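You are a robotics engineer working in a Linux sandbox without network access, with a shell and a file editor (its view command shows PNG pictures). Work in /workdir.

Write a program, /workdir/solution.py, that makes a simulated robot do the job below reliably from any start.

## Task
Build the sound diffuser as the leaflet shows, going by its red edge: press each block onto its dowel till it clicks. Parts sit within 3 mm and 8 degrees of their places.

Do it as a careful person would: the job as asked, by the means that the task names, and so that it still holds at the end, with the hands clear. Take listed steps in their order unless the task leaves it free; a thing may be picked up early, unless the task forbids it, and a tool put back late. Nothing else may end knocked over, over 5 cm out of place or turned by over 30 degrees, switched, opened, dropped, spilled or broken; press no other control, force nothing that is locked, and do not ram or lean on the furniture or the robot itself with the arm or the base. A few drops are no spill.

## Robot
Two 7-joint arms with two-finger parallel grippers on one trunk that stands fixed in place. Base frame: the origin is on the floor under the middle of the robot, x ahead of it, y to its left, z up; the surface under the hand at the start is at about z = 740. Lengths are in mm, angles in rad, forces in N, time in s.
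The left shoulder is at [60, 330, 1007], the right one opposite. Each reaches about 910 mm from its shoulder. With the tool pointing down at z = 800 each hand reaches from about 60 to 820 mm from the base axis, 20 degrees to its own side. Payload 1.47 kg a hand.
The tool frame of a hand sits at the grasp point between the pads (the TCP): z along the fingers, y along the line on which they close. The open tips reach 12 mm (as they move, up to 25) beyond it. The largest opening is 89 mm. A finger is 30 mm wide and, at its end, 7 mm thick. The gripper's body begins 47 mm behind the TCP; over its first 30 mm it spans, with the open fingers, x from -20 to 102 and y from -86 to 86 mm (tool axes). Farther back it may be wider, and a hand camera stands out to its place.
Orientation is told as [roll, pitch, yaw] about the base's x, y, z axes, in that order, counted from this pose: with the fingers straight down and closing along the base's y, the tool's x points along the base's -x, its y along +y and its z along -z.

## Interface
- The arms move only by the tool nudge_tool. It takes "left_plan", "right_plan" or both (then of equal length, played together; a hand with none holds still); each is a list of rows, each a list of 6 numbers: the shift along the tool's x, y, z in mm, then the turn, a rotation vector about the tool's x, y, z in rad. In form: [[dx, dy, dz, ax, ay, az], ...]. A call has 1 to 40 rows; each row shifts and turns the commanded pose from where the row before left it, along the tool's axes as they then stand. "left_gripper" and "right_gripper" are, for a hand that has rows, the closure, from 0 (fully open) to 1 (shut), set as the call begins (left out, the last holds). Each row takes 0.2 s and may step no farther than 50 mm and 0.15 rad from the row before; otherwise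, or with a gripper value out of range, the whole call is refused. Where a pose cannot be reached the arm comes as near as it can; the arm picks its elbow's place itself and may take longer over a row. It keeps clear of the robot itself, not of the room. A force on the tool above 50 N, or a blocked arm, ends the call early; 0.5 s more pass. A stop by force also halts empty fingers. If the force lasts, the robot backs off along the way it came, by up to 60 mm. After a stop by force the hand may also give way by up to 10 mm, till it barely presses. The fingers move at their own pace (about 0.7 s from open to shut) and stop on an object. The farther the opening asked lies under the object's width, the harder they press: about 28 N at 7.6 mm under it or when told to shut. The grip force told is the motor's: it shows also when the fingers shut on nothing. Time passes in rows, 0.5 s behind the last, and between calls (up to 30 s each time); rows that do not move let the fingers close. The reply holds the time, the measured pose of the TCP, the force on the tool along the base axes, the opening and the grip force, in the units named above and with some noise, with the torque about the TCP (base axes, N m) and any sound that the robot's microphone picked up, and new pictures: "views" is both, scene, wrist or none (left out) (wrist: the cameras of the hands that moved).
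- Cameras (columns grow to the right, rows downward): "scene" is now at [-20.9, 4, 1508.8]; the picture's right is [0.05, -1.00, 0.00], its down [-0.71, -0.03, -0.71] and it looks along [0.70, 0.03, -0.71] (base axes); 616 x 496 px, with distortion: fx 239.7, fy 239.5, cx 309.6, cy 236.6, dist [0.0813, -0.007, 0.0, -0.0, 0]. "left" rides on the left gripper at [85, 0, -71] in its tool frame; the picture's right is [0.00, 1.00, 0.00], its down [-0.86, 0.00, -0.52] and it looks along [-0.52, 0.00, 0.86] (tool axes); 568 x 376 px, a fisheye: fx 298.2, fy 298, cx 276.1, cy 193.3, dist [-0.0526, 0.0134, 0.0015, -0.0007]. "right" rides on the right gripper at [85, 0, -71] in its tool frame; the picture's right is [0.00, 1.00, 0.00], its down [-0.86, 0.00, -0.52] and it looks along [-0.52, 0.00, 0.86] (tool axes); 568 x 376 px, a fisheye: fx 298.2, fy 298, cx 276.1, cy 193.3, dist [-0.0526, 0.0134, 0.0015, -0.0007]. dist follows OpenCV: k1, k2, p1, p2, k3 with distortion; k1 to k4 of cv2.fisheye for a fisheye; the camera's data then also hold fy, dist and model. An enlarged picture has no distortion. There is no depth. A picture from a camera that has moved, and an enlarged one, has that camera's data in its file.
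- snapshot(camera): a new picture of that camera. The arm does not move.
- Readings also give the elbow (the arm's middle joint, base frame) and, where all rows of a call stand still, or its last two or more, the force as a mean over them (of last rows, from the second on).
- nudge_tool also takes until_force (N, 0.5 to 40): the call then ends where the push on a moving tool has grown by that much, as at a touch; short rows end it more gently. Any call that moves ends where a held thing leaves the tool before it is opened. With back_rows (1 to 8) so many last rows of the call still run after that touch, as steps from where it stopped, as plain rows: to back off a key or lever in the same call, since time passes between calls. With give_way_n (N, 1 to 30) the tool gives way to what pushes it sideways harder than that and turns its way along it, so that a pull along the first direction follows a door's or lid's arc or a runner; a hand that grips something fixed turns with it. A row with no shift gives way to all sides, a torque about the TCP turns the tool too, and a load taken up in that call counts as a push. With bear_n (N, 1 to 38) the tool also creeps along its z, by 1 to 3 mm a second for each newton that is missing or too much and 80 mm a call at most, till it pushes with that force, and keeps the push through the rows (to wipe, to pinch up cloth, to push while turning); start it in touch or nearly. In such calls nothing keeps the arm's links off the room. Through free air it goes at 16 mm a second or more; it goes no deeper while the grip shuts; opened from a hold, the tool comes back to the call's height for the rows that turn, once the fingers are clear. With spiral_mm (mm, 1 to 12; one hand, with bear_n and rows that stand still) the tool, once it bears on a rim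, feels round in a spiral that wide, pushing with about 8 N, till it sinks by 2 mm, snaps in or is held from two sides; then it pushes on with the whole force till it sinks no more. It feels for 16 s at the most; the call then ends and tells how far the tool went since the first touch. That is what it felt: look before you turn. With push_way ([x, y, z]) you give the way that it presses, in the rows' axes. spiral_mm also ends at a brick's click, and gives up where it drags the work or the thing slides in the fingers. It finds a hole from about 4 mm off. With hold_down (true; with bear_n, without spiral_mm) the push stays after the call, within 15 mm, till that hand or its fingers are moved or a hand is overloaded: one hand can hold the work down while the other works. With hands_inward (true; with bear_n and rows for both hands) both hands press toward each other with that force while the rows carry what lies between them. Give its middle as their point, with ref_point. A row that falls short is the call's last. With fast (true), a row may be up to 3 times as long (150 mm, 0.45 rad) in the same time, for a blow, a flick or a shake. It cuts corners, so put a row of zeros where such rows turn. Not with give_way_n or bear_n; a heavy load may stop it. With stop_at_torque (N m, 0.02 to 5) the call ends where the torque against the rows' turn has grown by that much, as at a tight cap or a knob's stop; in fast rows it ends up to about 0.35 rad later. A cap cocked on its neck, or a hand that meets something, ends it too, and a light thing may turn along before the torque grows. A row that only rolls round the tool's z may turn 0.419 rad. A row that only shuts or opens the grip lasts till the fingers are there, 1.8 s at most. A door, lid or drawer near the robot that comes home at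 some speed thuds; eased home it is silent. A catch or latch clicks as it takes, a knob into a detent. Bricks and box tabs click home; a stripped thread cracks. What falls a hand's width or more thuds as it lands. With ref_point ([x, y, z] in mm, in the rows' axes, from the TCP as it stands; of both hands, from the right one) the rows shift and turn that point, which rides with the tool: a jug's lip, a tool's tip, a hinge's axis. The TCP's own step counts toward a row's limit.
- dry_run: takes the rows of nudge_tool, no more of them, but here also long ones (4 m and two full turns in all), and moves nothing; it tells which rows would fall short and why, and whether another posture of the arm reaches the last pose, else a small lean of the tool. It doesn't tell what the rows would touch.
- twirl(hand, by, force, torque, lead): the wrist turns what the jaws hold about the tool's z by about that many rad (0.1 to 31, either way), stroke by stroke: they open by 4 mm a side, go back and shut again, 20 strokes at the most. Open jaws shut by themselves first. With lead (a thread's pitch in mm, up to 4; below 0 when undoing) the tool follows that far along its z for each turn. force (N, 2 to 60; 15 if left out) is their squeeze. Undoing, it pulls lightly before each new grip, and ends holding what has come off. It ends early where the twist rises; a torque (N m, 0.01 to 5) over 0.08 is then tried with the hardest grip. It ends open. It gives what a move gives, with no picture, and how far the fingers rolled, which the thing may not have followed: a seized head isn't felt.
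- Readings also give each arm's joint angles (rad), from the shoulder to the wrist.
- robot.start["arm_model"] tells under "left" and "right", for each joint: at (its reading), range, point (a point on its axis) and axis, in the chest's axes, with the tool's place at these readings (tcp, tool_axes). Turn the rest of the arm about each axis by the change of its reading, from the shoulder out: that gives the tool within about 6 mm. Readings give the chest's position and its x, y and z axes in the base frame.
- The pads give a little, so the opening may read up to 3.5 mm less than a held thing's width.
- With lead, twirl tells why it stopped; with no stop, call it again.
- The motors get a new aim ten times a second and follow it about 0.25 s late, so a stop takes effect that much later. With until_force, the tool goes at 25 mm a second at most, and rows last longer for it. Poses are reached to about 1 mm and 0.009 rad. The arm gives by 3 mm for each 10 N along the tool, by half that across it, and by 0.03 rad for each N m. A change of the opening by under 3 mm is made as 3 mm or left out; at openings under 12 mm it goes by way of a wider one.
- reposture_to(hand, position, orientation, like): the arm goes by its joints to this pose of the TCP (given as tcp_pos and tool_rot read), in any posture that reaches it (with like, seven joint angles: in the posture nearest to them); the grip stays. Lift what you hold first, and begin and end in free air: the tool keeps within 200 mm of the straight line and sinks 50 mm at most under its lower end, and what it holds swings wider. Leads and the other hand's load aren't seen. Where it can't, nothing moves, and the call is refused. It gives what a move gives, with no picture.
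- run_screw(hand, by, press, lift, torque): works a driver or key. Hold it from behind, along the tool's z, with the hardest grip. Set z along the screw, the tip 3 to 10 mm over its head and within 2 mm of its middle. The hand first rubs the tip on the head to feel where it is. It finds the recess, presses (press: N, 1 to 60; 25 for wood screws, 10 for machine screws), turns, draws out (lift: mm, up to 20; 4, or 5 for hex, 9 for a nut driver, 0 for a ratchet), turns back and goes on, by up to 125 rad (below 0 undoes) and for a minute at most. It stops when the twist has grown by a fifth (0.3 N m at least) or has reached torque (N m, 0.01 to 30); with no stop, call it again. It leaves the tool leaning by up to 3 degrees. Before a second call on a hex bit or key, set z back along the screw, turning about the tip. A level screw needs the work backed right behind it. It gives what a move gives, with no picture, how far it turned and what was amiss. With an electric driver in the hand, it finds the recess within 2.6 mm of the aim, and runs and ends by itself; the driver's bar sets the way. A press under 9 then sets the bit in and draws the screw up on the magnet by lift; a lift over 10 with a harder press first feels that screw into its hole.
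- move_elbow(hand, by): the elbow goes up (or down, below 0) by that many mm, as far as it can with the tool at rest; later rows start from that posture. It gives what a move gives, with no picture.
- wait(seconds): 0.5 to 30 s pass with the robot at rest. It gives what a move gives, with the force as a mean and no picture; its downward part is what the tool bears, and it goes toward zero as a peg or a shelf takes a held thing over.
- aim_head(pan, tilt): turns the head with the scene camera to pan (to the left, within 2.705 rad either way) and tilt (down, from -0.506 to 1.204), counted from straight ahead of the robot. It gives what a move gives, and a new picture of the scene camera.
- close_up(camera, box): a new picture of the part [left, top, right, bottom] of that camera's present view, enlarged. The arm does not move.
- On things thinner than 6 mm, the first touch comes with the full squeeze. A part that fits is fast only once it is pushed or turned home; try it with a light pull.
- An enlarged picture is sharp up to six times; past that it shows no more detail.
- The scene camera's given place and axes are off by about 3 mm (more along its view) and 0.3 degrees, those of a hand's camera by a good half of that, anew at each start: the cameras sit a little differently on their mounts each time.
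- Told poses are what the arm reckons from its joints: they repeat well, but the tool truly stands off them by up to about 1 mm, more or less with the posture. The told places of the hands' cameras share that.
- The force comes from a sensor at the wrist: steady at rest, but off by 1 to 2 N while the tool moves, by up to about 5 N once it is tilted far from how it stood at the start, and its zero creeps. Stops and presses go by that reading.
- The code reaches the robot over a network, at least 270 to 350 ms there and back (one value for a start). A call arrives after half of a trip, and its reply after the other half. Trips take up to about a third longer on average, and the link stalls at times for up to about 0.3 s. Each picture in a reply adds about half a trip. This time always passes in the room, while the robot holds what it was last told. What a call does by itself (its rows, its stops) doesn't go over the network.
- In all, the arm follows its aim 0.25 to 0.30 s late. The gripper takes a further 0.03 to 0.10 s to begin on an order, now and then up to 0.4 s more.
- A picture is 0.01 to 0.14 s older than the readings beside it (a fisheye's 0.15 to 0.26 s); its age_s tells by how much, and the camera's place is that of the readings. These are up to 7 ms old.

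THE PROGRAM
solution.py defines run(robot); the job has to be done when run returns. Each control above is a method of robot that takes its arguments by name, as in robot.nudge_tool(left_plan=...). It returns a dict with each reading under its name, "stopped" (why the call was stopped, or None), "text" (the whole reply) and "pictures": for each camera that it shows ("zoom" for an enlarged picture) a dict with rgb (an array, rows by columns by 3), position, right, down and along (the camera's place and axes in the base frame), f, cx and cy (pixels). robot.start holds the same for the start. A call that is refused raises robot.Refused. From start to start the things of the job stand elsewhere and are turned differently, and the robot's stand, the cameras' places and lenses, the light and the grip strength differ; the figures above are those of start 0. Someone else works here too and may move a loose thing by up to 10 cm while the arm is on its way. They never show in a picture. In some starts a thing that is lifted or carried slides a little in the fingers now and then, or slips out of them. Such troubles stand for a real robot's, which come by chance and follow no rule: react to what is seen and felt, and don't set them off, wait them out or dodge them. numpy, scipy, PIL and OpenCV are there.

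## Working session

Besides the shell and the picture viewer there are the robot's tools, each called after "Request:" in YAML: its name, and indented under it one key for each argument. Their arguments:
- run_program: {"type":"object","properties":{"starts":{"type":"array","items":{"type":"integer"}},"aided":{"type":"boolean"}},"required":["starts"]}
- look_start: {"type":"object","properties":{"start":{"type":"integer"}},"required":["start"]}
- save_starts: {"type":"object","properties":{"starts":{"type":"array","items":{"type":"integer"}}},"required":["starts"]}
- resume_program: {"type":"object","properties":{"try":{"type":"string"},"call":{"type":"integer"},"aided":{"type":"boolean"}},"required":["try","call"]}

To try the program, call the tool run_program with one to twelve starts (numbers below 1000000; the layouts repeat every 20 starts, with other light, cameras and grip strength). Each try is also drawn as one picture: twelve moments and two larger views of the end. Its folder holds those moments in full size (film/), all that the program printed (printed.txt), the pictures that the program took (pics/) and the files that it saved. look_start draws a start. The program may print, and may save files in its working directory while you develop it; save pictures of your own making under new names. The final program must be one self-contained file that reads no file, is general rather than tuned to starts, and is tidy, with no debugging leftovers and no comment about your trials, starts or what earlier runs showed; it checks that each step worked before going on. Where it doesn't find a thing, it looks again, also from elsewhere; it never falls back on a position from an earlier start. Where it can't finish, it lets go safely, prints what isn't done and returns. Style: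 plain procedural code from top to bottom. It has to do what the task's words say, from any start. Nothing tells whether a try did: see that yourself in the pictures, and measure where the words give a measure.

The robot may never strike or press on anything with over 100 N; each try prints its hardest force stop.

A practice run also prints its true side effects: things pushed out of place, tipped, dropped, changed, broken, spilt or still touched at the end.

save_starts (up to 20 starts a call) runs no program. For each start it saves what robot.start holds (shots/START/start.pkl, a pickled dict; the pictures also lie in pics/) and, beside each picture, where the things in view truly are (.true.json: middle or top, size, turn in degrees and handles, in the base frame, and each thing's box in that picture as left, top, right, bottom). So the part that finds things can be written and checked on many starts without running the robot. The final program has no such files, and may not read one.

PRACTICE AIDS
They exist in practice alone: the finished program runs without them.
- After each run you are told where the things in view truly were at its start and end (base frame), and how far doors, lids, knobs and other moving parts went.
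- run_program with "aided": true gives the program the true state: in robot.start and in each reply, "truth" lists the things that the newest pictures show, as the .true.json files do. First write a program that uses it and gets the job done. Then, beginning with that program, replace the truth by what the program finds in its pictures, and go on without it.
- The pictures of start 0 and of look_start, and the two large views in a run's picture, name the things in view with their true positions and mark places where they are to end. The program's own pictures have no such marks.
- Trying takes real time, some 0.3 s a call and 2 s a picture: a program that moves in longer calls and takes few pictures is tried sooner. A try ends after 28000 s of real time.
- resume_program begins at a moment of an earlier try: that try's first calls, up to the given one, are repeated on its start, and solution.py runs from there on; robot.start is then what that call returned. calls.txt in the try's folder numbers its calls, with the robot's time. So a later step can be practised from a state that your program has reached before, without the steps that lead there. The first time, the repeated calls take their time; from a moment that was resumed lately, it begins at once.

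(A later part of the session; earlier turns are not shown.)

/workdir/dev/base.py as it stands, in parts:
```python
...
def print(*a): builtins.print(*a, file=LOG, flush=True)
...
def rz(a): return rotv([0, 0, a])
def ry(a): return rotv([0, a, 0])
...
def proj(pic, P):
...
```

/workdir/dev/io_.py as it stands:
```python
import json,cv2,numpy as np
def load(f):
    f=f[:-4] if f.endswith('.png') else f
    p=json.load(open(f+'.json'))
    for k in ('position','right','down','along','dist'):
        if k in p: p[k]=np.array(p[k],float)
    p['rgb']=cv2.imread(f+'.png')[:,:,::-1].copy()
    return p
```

View /workdir/dev/m.png

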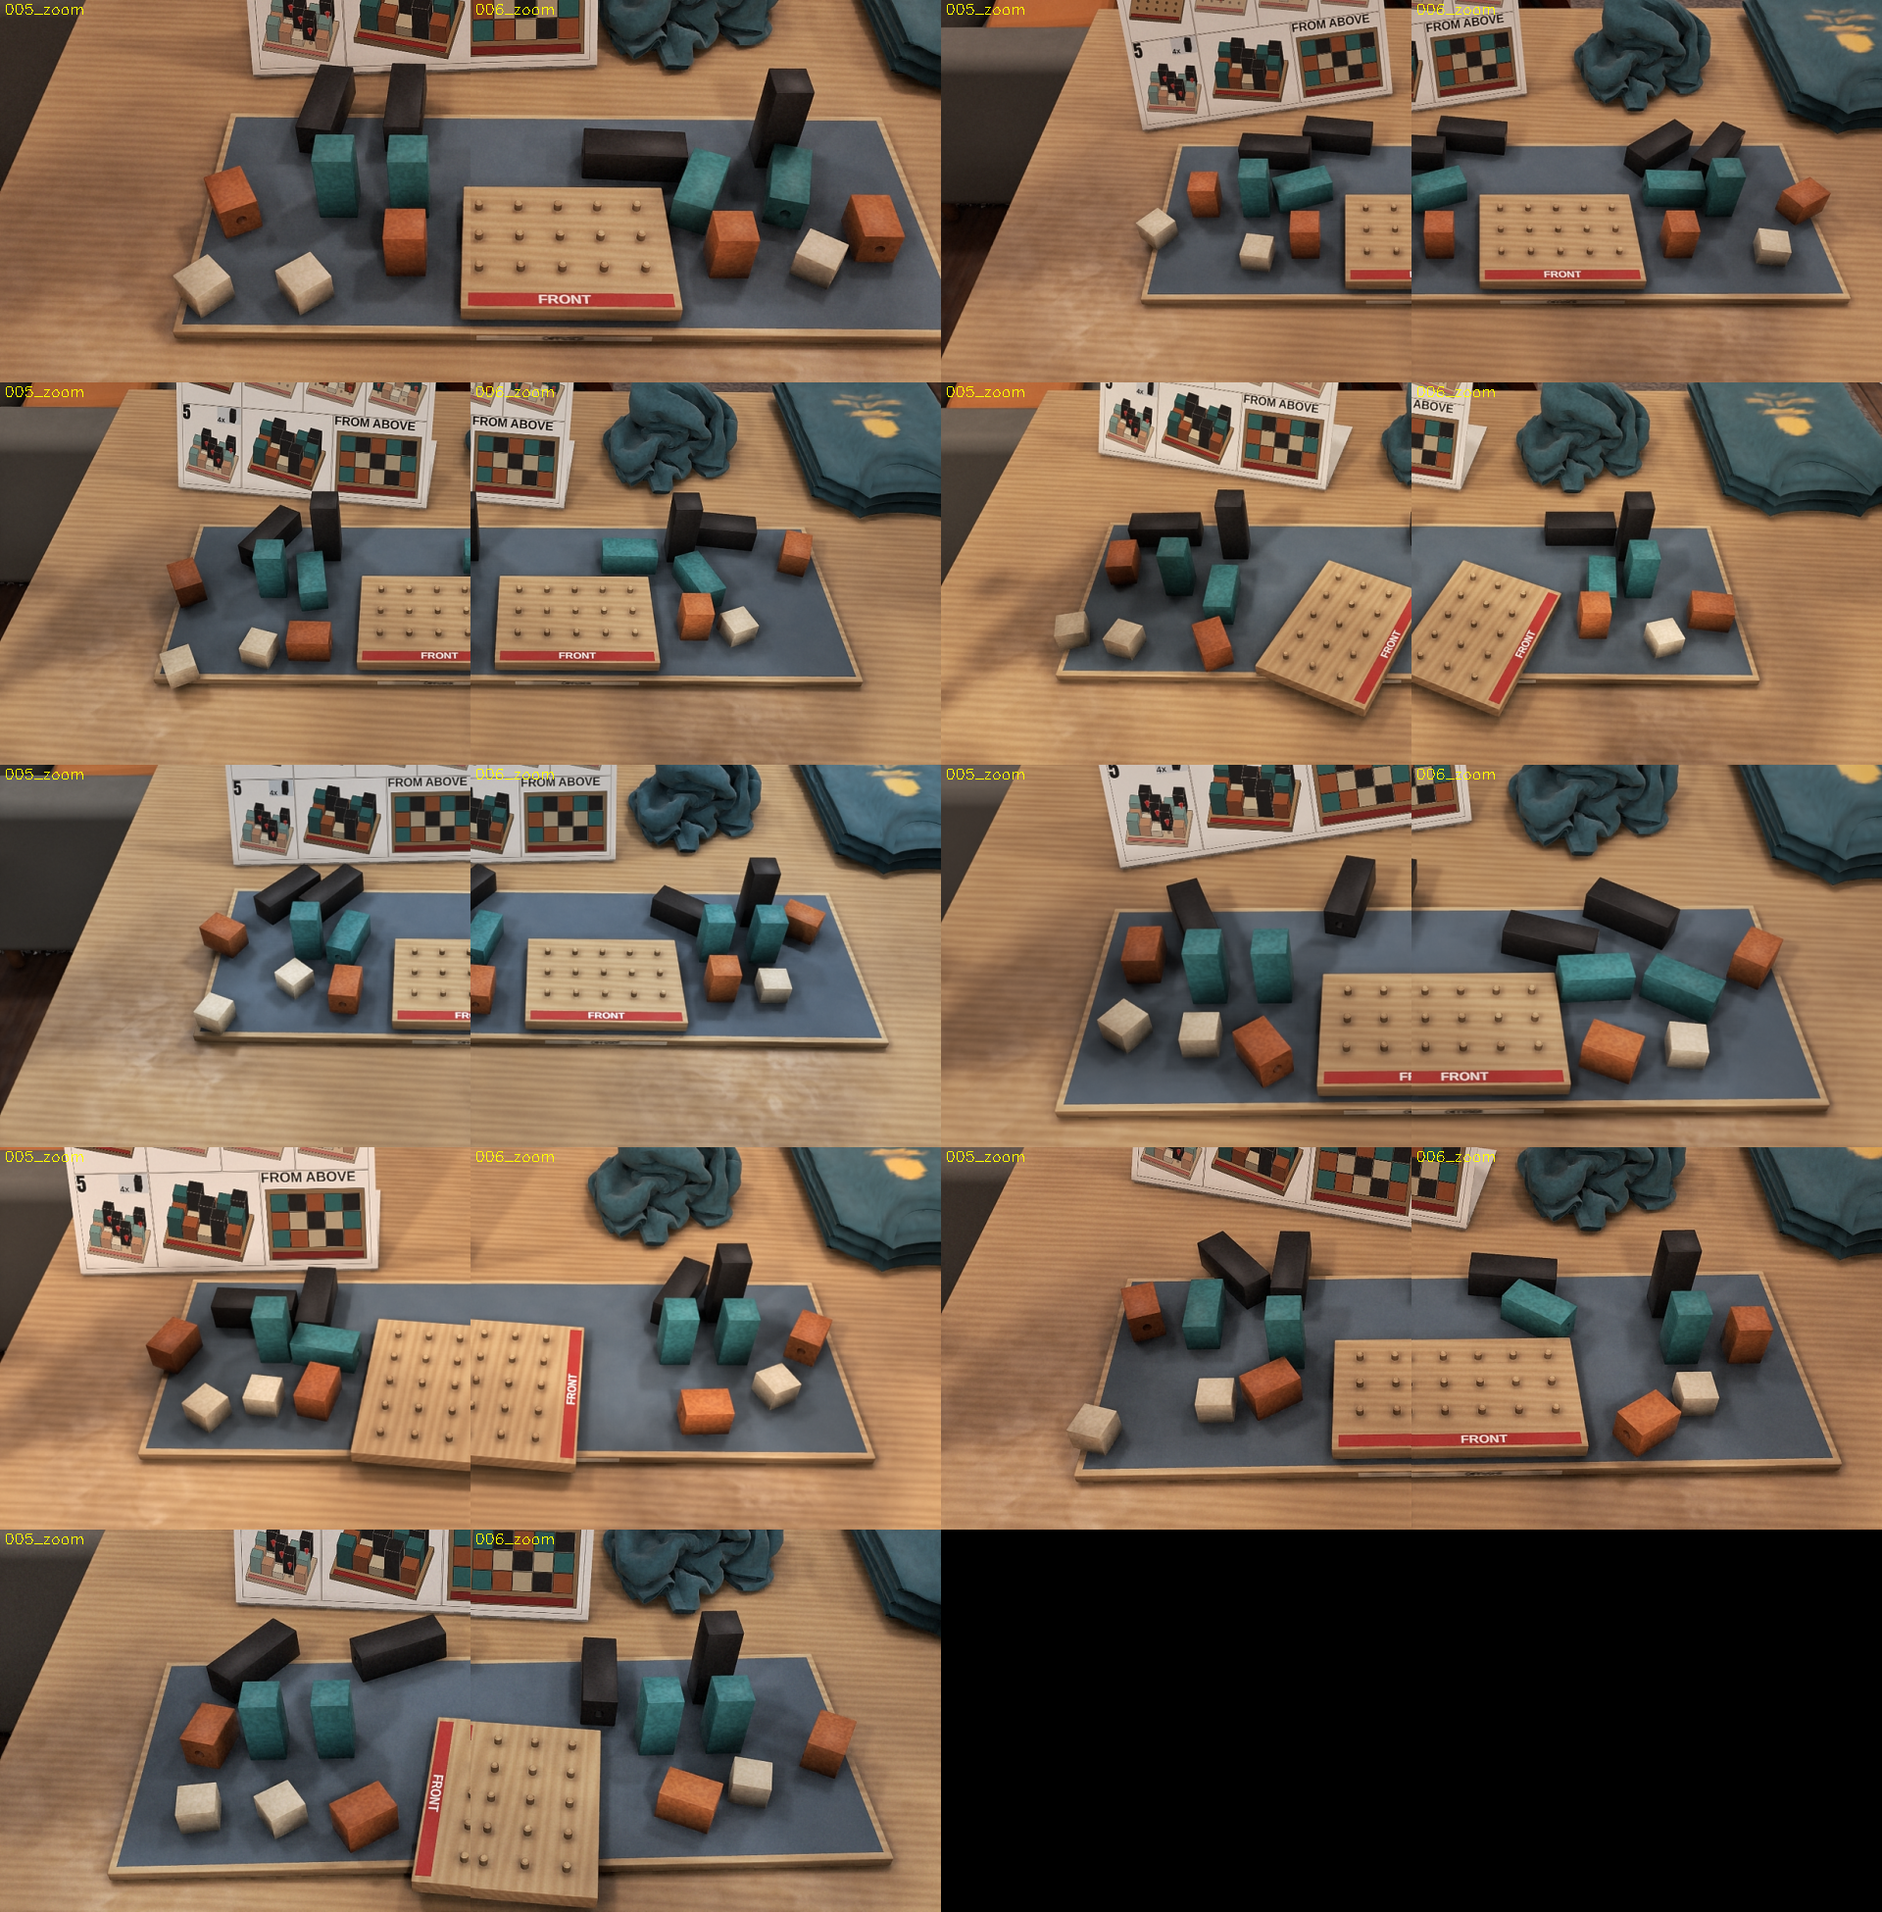

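```bash
cd /workdir; cat > dev/ds.py <<'E'
import glob,pickle,numpy as np,cv2,sys
sys.path.insert(0,'/workdir/dev')
from io_ import load
from base import proj,rz,ry,rx
STARTS=[0,21,22,24,26,29,30,32,33,38]
def data(s):
    d=f'/workdir/runs/007_start{s}'
    return [load(f) for f in sorted(glob.glob(d+'/pics/*.png'))], pickle.load(open(d+'/truth.pkl','rb'))
E
cat > dev/col.py <<'E'
from ds import *
import matplotlib; matplotlib.use('Agg'); import matplotlib.pyplot as plt
E
python -c "import matplotlib; print(matplotlib.__version__)"; python - <<'E'
import pickle
s=pickle.load(open('/workdir/shots/0/start.pkl','rb'))
print(s['arm_model']['right']); print(s['pictures']['left'].keys()); print([k for k in s])
E
cat runs/007_start0/pics/016_zoom.json | head -c 700; python -c "
import cv2
for f in ('005_zoom','008_zoom','016_zoom'): print(cv2.imread('/workdir/runs/007_start0/pics/%s.png'%f).shape)"
```

```text
{'at': [1.58371, -0.75608, -0.97494, 2.04169, -0.60371, 1.58493, -2.38674], 'range': [[-3.05433, 3.05433], [-2.02458, 2.05949], [-3.05433, 3.05433], [-0.05236, 3.15905], [-3.05433, 3.05433], [-1.65806, 3.10669], [-3.05433, 3.05433]], 'point': [[60.0, -330.0, 0.0], [60.0, -330.0, 0.0], [62.6, -531.0, 213.2], [105.8, -509.0, 233.4], [384.9, -307.2, 301.6], [384.9, -307.2, 301.6], [440.2, -255.2, 204.6]], 'axis': [[0.0, 0.0, 1.0], [-0.9999, -0.0129, 0.0], [0.0089, -0.6861, 0.7275], [-0.5689, 0.5948, 0.5679], [0.7288, 0.6846, 0.0131], [-0.6846, 0.7289, 0.0002], [-0.0009, -0.0006, -1.0]], 'slides': [False, False, False, False, False, False, False], 'tcp': [440.1, -255.3, 54.8], 'tool_axes': [[-1.0, 0.0007, 0.0009], [0.0007, 1.0, -0.0006], [-0.0009, -0.0006, -1.0]]}
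dict_keys(['position', 'right', 'down', 'along', 'f', 'cx', 'cy', 'fy', 'dist', 'model', 'age_s', 'rgb'])
['stopped', 'text', 'time', 'left_tcp_pos', 'left_tool_rot', 'left_ft_force', 'left_moment', 'left_gripper_width', 'left_grip_force', 'left_joint angles', 'left_elbow', 'right_tcp_pos', 'right_tool_rot', 'right_ft_force', 'right_moment', 'right_gripper_width', 'right_grip_force', 'right_joint angles', 'right_elbow', 'chest position', 'chest axes', 'head pan, tilt', 'pictures', 'arm_model']
{"position": [527.7, -81.3, 970.6], "right": [-0.6063, 0.7952, -0.0003], "down": [0.6796, 0.5185, 0.5189], "along": [0.4128, 0.3144, -0.8548], "f": 326.0, "cx": 284.0, "cy": 295.8, "age_s": 0.193}(500, 616, 3)
(500, 616, 3)
(568, 568, 3)Traceback (most recent call last):
  File "<string>", line 1, in <module>
    import matplotlib; print(matplotlib.__version__)
    ^^^^^^^^^^^^^^^^^
ModuleNotFoundError: No module named 'matplotlib'
```

```bash
cd /workdir; cat >> dev/ds.py <<'E'
import itertools
CORN=np.array(list(itertools.product([-1,1],repeat=3)),float)
def truth_blocks(T,scene):
    out=[]
    for t in T:
        if 'block' not in t['name']: continue
        L=t['size'][2]; c=np.array(t['centre']); best=None
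        for k in (0,90):
            R=rz(np.radians(t['yaw']+k))@(ry(np.pi/2) if t['tilt']>45 else np.eye(3))
            uv=proj(scene,c+(CORN*[19,19,L/2])@R.T)
            e=np.abs(np.r_[uv.min(0),uv.max(0)]-t['box'])
            e=np.abs(np.ptp(uv,axis=0)-(np.array(t['box'][2:])-t['box'][:2])).sum()
            if best is None or e<best[0]: best=(e,R)
        out.append(dict(L=L,p=c,R=best[1],kind={30:0,55:1,80:2,105:3}[int(L)],lying=t['tilt']>45))
    return out
def rays(pic):
    h,w=pic['rgb'].shape[:2]; u,v=np.meshgrid(np.arange(w),np.arange(h))
    x=(u-pic['cx'])/pic['f']; y=(v-pic['cy'])/pic.get('fy',pic['f']); r=np.hypot(x,y)+1e-9
    k=pic.get('dist'); t=np.linspace(0,1.5,400)
    if k is None: d=np.tan(t)
    elif pic['model']=='fisheye': d=t*(1+k[0]*t**2+k[1]*t**4+k[2]*t**6+k[3]*t**8)
    else:
        t=np.linspace(0,1.1,400); s=np.tan(t); d=s*(1+k[0]*s**2+k[1]*s**4)
    th=np.interp(r,d,t)
    return (np.sin(th)*x/r)[...,None]*pic['right']+(np.sin(th)*y/r)[...,None]*pic['down']+np.cos(th)[...,None]*pic['along']
def hit(o,d,p,R,half):
    o=(o-p)@R; d=d@R
    with np.errstate(divide='ignore',invalid='ignore'):
        a=(-half-o)/d; b=(half-o)/d
    t0=np.minimum(a,b).max(-1); t1=np.maximum(a,b).min(-1)
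    return np.where((t0<t1)&(t0>0),t0,np.inf)
E
cat > dev/col.py <<'E'
from ds import *
out=[]
for s in STARTS:
    P,T=data(s); B=truth_blocks(T,P[2]); pan=[t for t in T if 'panel' in t['name']][0]
    pc=np.array(pan['centre']); pR=rz(np.radians(pan['yaw']))
    for i in (4,5,9,12,17,20):
        pic=P[i]; d=rays(pic); o=pic['position']
        boxes=[(b['p'],b['R'],np.array([19,19,b['L']/2]),b['kind']) for b in B]
        boxes+=[(np.r_[pc[:2],761],pR,np.array([107,77.5,9]),4),(np.r_[pc[:2],769.6]+pR@[0,-68.5,0],pR,np.array([100,7,.5]),7),(np.array([pc[0]+60,pc[1],751]),np.eye(3),np.array([100,300,1]),5),(np.array([400,0,739.]),np.eye(3),np.array([80,450,1]),6)]
        D=np.array([hit(o,d,*b[:3]) for b in boxes]); lab=np.where(np.isfinite(D.min(0)),np.array([b[3] for b in boxes])[D.argmin(0)],9)
        if i>8:
            h,w=lab.shape; lab[215:,100:200]=9; lab[215:,370:480]=9; lab[290:]=9; lab[np.einsum('ijk,k',d,pic['along'])<0.55]=9
        im=cv2.GaussianBlur(pic['rgb'].astype(np.float32),(0,0),1.0)
        S={k:im[cv2.erode((lab==k).astype(np.uint8),np.ones((13,13) if k<7 else (3,3),np.uint8))>0] for k in range(8)}
        out.append((s,i,S))
pickle.dump(out,open('/workdir/dev/col.pkl','wb'))
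E
cd dev; python col.py; cat > col2.py <<'E'
import pickle,numpy as np,cv2
out=pickle.load(open('col.pkl','rb'))
cols=[(200,255,255),(0,128,255),(200,200,0),(255,0,255),(60,200,60),(255,120,60),(0,140,0),(0,0,255)]
def feat(x):
    l=np.log(x+3); return np.stack([l[...,0]-l[...,2],l[...,1]-(l[...,0]+l[...,2])/2,l.mean(-1)],-1)
ims=[np.zeros((500,600,3),np.uint8) for _ in range(4)]
rng=np.random.default_rng(0)
for s,i,S in out:
    w=np.median(feat(np.vstack([S[4],S[6]])),0); m=np.median(feat(S[5]),0)
    if i in(4,9,17): print(s,i,'wood',w.round(2),'mat',m.round(2),'diff',(m-w).round(2))
    for k,x in S.items():
        if len(x)==0: continue
        f=feat(x[rng.integers(len(x),size=60)])
        for j,ref in enumerate((w,m)):
            g=f-ref; 
            for a,b,c in g:
                X=int(300+(a+(0.3 if j==0 else -0.6))*200)
                cv2.circle(ims[j],(X,int(250-b*400)),0,cols[k],-1); cv2.circle(ims[2+j],(X,int(150-(c-0.5*j)*150)),0,cols[k],-1)
for j in range(2):
    for a in np.arange(-2,2.1,.25):
        X=int(300+(a+(0.3 if j==0 else -0.6))*200)
        for im in (ims[j],ims[2+j]): cv2.putText(im,'%.2f'%a,(X-10,495),0,.3,(255,255,255)); cv2.line(im,(X,0),(X,480),(40,40,40))
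    for b in np.arange(-.6,.7,.1): cv2.putText(ims[j],'%.1f'%b,(0,int(250-b*400)),0,.3,(255,255,255))
    for c in np.arange(-2.5,1.6,.25): cv2.putText(ims[2+j],'%.2f'%c,(0,int(150-(c-.5*j)*150)),0,.3,(255,255,255))
cv2.imwrite('m.png',np.vstack([np.hstack(ims[:2]),np.hstack(ims[2:])]))
E
python col2.py
```

```text
Traceback (most recent call last):
  File "/workdir/dev/col.py", line 4, in <module>
    P,T=data(s); B=truth_blocks(T,P[2]); pan=[t for t in T if 'panel' in t['name']][0]
                   ~~~~~~~~~~~~^^^^^^^^
  File "/workdir/dev/ds.py", line 19, in truth_blocks
    e=np.abs(np.r_[uv.min(0),uv.max(0)]-t['box'])
                                        ~^^^^^^^
KeyError: 'box'
Traceback (most recent call last):
  File "/workdir/dev/col2.py", line 2, in <module>
    out=pickle.load(open('col.pkl','rb'))
                    ~~~~^^^^^^^^^^^^^^^^
FileNotFoundError: [Errno 2] No such file or directory: 'col.pkl'
```

View /workdir/dev/m.png

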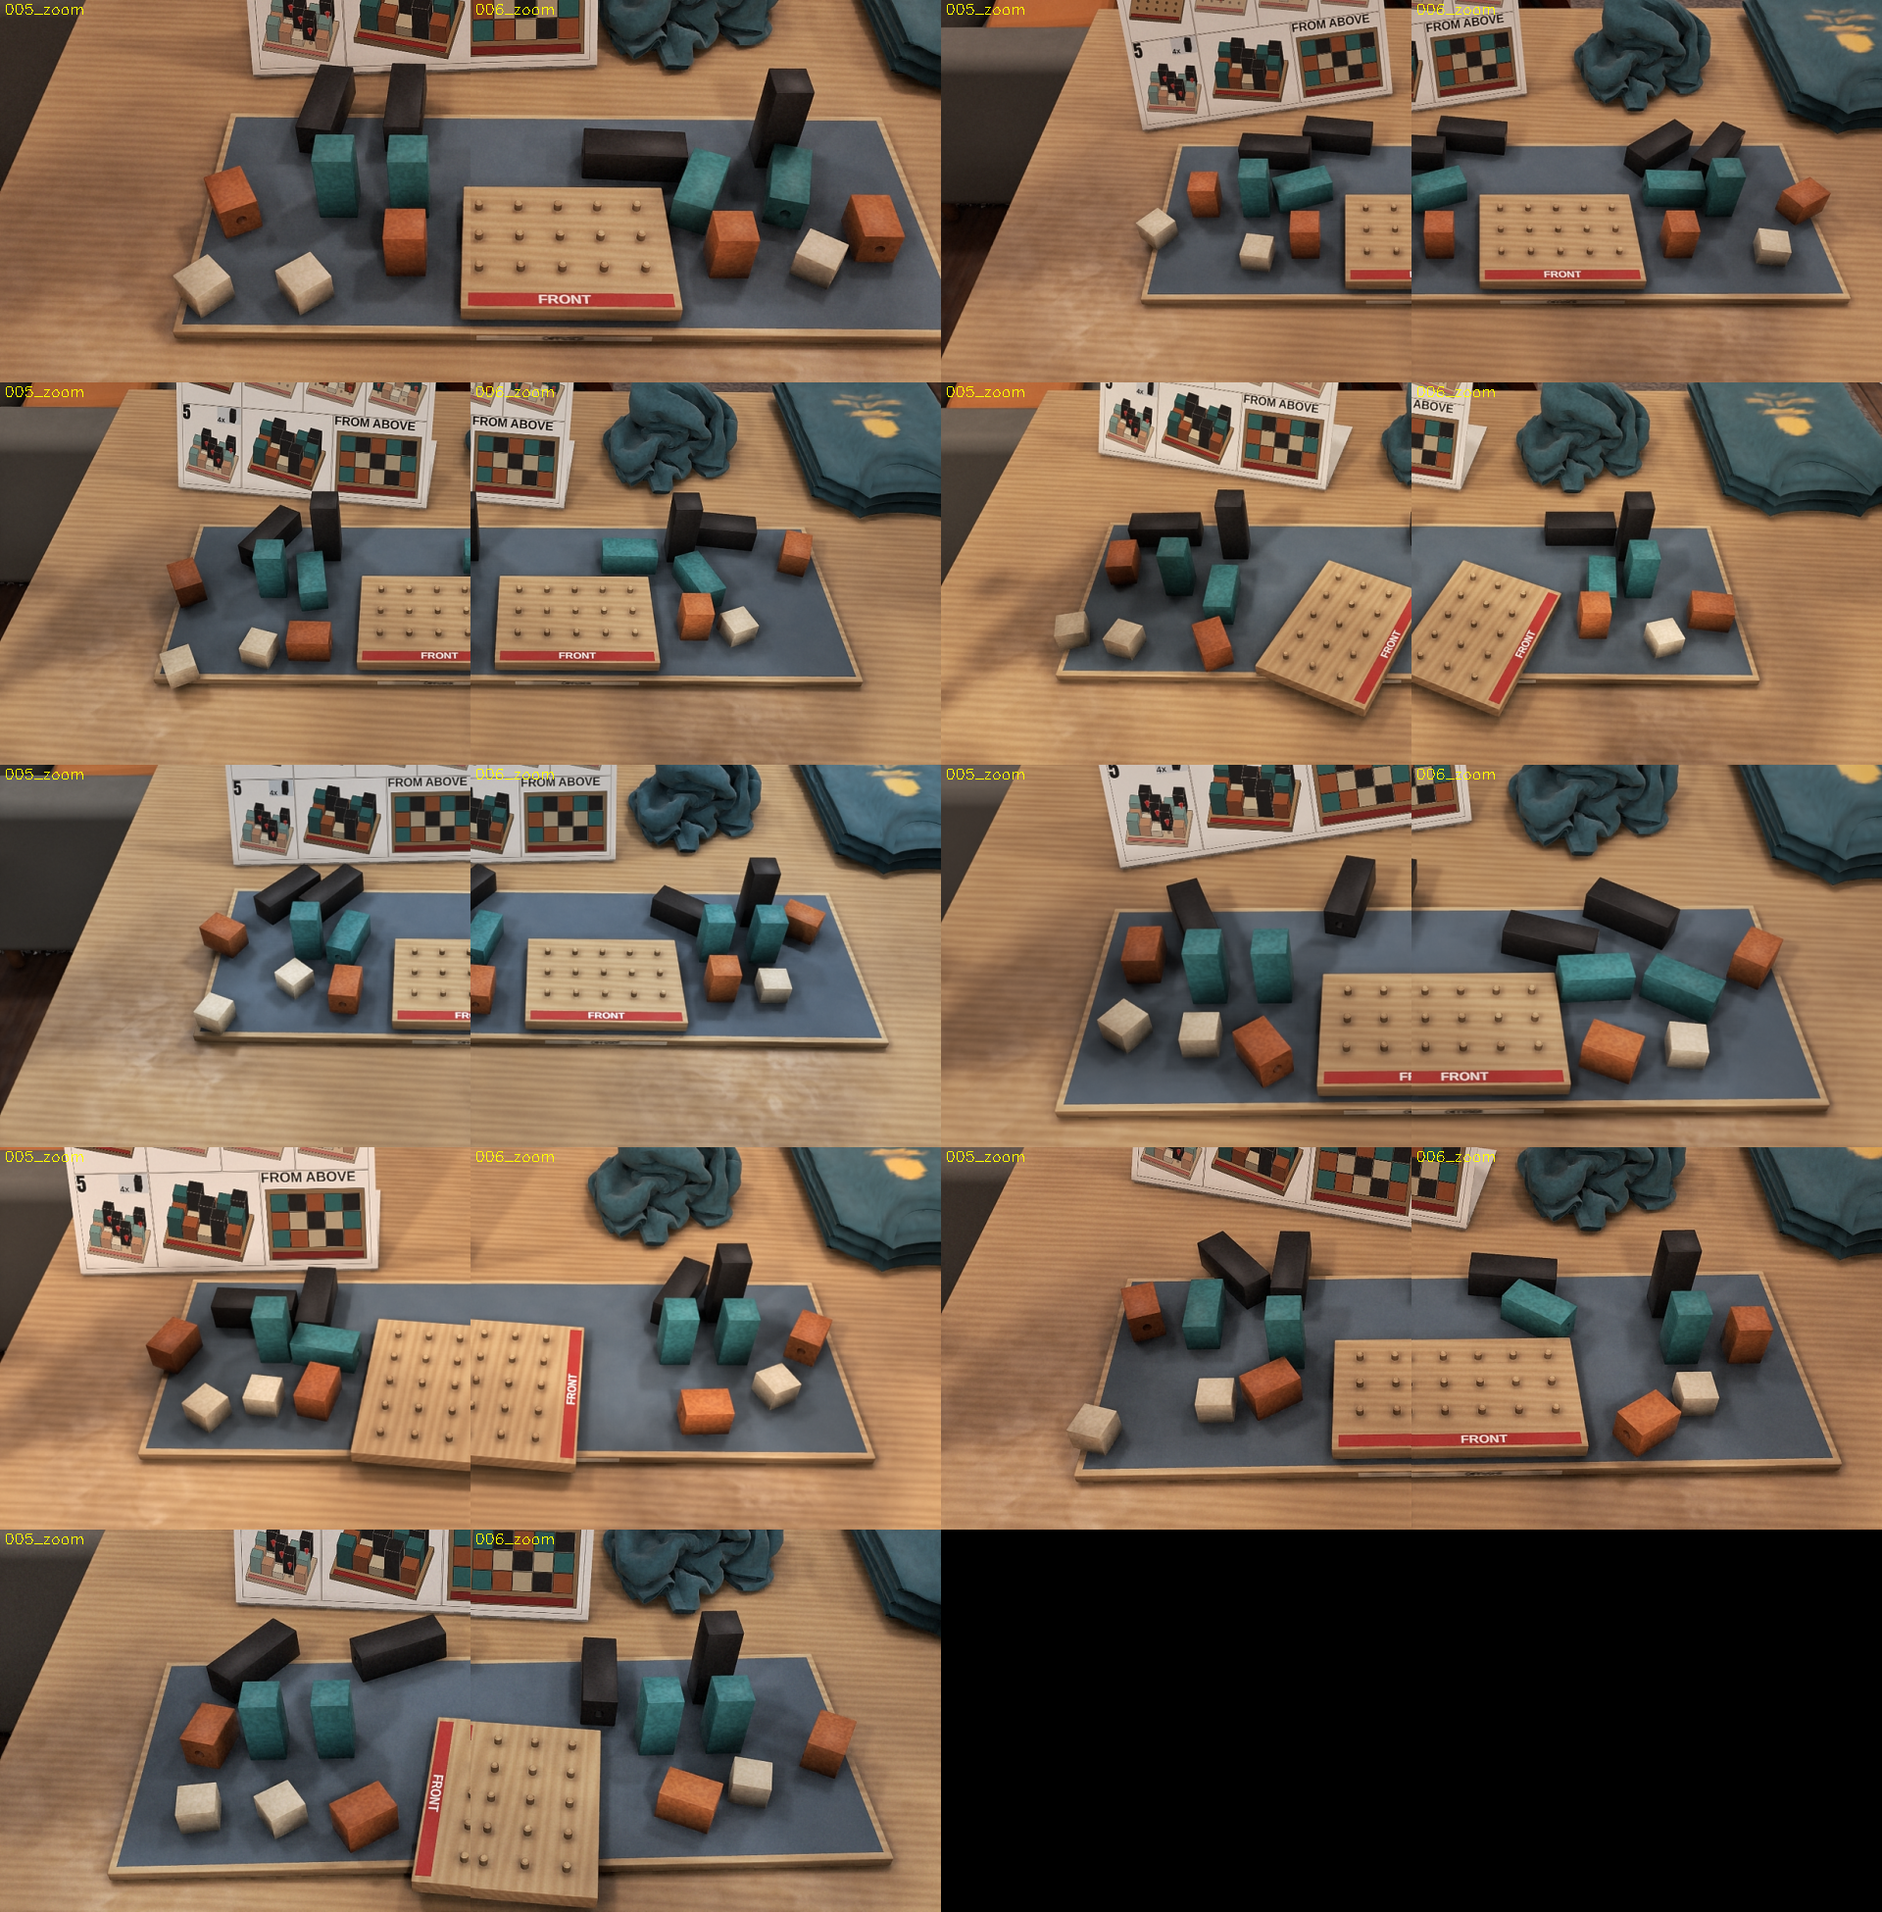

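```bash
cd /workdir/dev; rm m.png; python - <<'E'
import re
s=open('ds.py').read()
a=s.index('def truth_blocks'); b=s.index('def rays')
s=s[:a]+'''import json
def truth_blocks(s):
    out=[]; scene=load(f'/workdir/shots/{s%20}/pics/000_scene.png')
    T=json.load(open(f'/workdir/shots/{s%20}/pics/000_scene.true.json'))['things']
    for t in T:
        if 'block' not in t['name']: continue
        L=t['size'][2]; c=np.array(t['centre']); best=None
        for k in (0,90):
            R=rz(np.radians(t['yaw']+k))@(ry(np.pi/2) if t['tilt']>45 else np.eye(3))
            uv=proj(scene,c+(CORN*[19,19,L/2])@R.T)
            e=np.abs(np.ptp(uv,axis=0)-(np.array(t['box'][2:])-t['box'][:2])).sum()
            if best is None or e<best[0]: best=(e,R)
        out.append(dict(L=L,p=c,R=best[1],kind={30:0,55:1,80:2,105:3}[int(L)],lying=t['tilt']>45))
    return out
'''+s[b:]
open('ds.py','w').write(s)
E
sed -i 's/truth_blocks(T,P\[2\])/truth_blocks(s)/' col.py; python - <<'E'
from ds import *
for s in STARTS:
    P,T=data(s); B=truth_blocks(s)
    C=np.array([t['centre'] for t in T if 'block' in t['name']])
    print(s,len(B),len(C),max(np.linalg.norm(C-b['p'],axis=1).min() for b in B).round(1),end=' | ')
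E
python col.py && python col2.py
```

```text
0 15 15 0.0 | Traceback (most recent call last):
  File "<stdin>", line 3, in <module>
  File "/workdir/dev/ds.py", line 21, in truth_blocks
    e=np.abs(np.ptp(uv,axis=0)-(np.array(t['box'][2:])-t['box'][:2])).sum()
                                         ~^^^^^^^
KeyError: 'box'
Traceback (most recent call last):
  File "/workdir/dev/col.py", line 4, in <module>
    P,T=data(s); B=truth_blocks(s); pan=[t for t in T if 'panel' in t['name']][0]
                   ~~~~~~~~~~~~^^^
  File "/workdir/dev/ds.py", line 21, in truth_blocks
    e=np.abs(np.ptp(uv,axis=0)-(np.array(t['box'][2:])-t['box'][:2])).sum()
                                         ~^^^^^^^
KeyError: 'box'
```

```bash
cd /workdir/dev; python - <<'E'
s=open('ds.py').read()
a=s.index('def truth_blocks'); b=s.index('def rays')
s=s[:a]+'''def truth_blocks(s):
    out={}
    for cam in ('scene','left','right'):
        pic=load(f'/workdir/shots/{s%20}/pics/000_{cam}.png')
        for t in json.load(open(f'/workdir/shots/{s%20}/pics/000_{cam}.true.json'))['things']:
            if 'block' not in t['name']: continue
            L=t['size'][2]; c=np.array(t['centre'])
            Rs=[rz(np.radians(t['yaw']+k))@(ry(np.pi/2) if t['tilt']>45 else np.eye(3)) for k in (0,90)]
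            b=out.setdefault(tuple(c),dict(L=L,p=c,Rs=Rs,e=np.zeros(2),kind={30:0,55:1,80:2,105:3}[int(L)],lying=t['tilt']>45))
            if 'box' in t:
                for k,R in enumerate(Rs):
                    uv=proj(pic,c+(CORN*[19,19,L/2])@R.T)
                    b['e'][k]+=np.abs(np.ptp(uv,axis=0)-(np.array(t['box'][2:])-t['box'][:2])).sum()
    for b in out.values(): b['R']=b['Rs'][b['e'].argmin()]
    return list(out.values())
'''+s[b:]
open('ds.py','w').write(s)
E
python - <<'E'
from ds import *
for s in STARTS:
    P,T=data(s); B=truth_blocks(s)
    C=np.array([t['centre'] for t in T if 'block' in t['name']])
    print(s,len(B),len(C),max(np.linalg.norm(C-b['p'],axis=1).min() for b in B).round(1),end=' | ')
E
python col.py && python col2.py
```

```text
0 15 15 0.0 | 21 15 15 0.0 | 22 15 15 0.0 | 24 15 15 0.0 | 26 15 15 1.0 | 29 15 15 0.0 | 30 15 15 0.0 | 32 15 15 0.0 | 33 15 15 0.0 | 38 15 15 0.0 | 0 4 wood [0.51 0.06 4.88] mat [-0.25  0.03  4.5 ] diff [-0.76 -0.03 -0.39]
0 9 wood [0.54 0.04 5.03] mat [-0.17  0.    4.64] diff [-0.7  -0.04 -0.39]
0 17 wood [0.49 0.05 5.06] mat [-0.2   0.01  4.52] diff [-0.69 -0.05 -0.54]
21 4 wood [0.59 0.04 4.95] mat [-0.09 -0.01  4.26] diff [-0.68 -0.05 -0.69]
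21 9 wood [0.53 0.05 4.87] mat [-0.16  0.01  4.34] diff [-0.69 -0.05 -0.52]
21 17 wood [0.66 0.03 5.  ] mat [-0.05 -0.01  4.36] diff [-0.71 -0.04 -0.64]
22 4 wood [0.63 0.02 4.88] mat [-0.11 -0.01  4.38] diff [-0.74 -0.03 -0.5 ]
22 9 wood [0.65 0.03 5.05] mat [-0.05 -0.01  4.46] diff [-0.7  -0.04 -0.59]
22 17 wood [0.6  0.04 4.8 ] mat [-0.13 -0.    4.21] diff [-0.73 -0.04 -0.59]
24 4 wood [0.57 0.04 4.93] mat [-0.19  0.01  4.41] diff [-0.76 -0.03 -0.52]
24 9 wood [0.53 0.05 4.83] mat [-0.18  0.01  4.39] diff [-0.71 -0.04 -0.44]
24 17 wood [0.49 0.06 4.94] mat [-0.21  0.02  4.33] diff [-0.7  -0.05 -0.61]
26 4 wood [0.64 0.05 4.95] mat [-0.11  0.01  4.42] diff [-0.75 -0.04 -0.53]
26 9 wood [0.64 0.03 4.95] mat [-0.04 -0.01  4.52] diff [-0.69 -0.04 -0.44]
26 17 wood [0.53 0.05 4.93] mat [-0.17 -0.    4.36] diff [-0.69 -0.05 -0.56]
29 4 wood [0.44 0.04 5.04] mat [-0.3   0.01  4.62] diff [-0.74 -0.03 -0.42]
29 9 wood [0.45 0.06 5.04] mat [-0.25  0.01  4.57] diff [-0.71 -0.04 -0.46]
29 17 wood [0.53 0.04 5.09] mat [-0.18  0.    4.56] diff [-0.71 -0.04 -0.53]
30 4 wood [0.57 0.04 4.91] mat [-0.16 -0.    4.23] diff [-0.74 -0.04 -0.68]
30 9 wood [0.57 0.03 4.93] mat [-0.14 -0.01  4.4 ] diff [-0.71 -0.04 -0.53]
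30 17 wood [0.49 0.04 5.08] mat [-0.19 -0.01  4.42] diff [-0.68 -0.05 -0.66]
32 4 wood [0.62 0.04 5.05] mat [-0.1  -0.    4.39] diff [-0.72 -0.04 -0.65]
32 9 wood [0.43 0.06 4.99] mat [-0.26  0.01  4.53] diff [-0.69 -0.04 -0.47]
32 17 wood [0.48 0.06 5.11] mat [-0.21  0.01  4.57] diff [-0.69 -0.05 -0.54]
33 4 wood [0.63 0.02 4.9 ] mat [-0.1  -0.01  4.43] diff [-0.73 -0.03 -0.47]
33 9 wood [0.57 0.04 4.79] mat [-0.15  0.01  4.33] diff [-0.73 -0.04 -0.46]
33 17 wood [0.58 0.03 5.  ] mat [-0.13 -0.01  4.44] diff [-0.71 -0.04 -0.57]
38 4 wood [0.51 0.04 4.97] mat [-0.2  -0.    4.42] diff [-0.72 -0.04 -0.55]
38 9 wood [0.49 0.04 5.03] mat [-0.21  0.    4.53] diff [-0.7  -0.04 -0.5 ]
38 17 wood [0.48 0.04 5.  ] mat [-0.22 -0.01  4.27] diff [-0.7  -0.05 -0.74]
```

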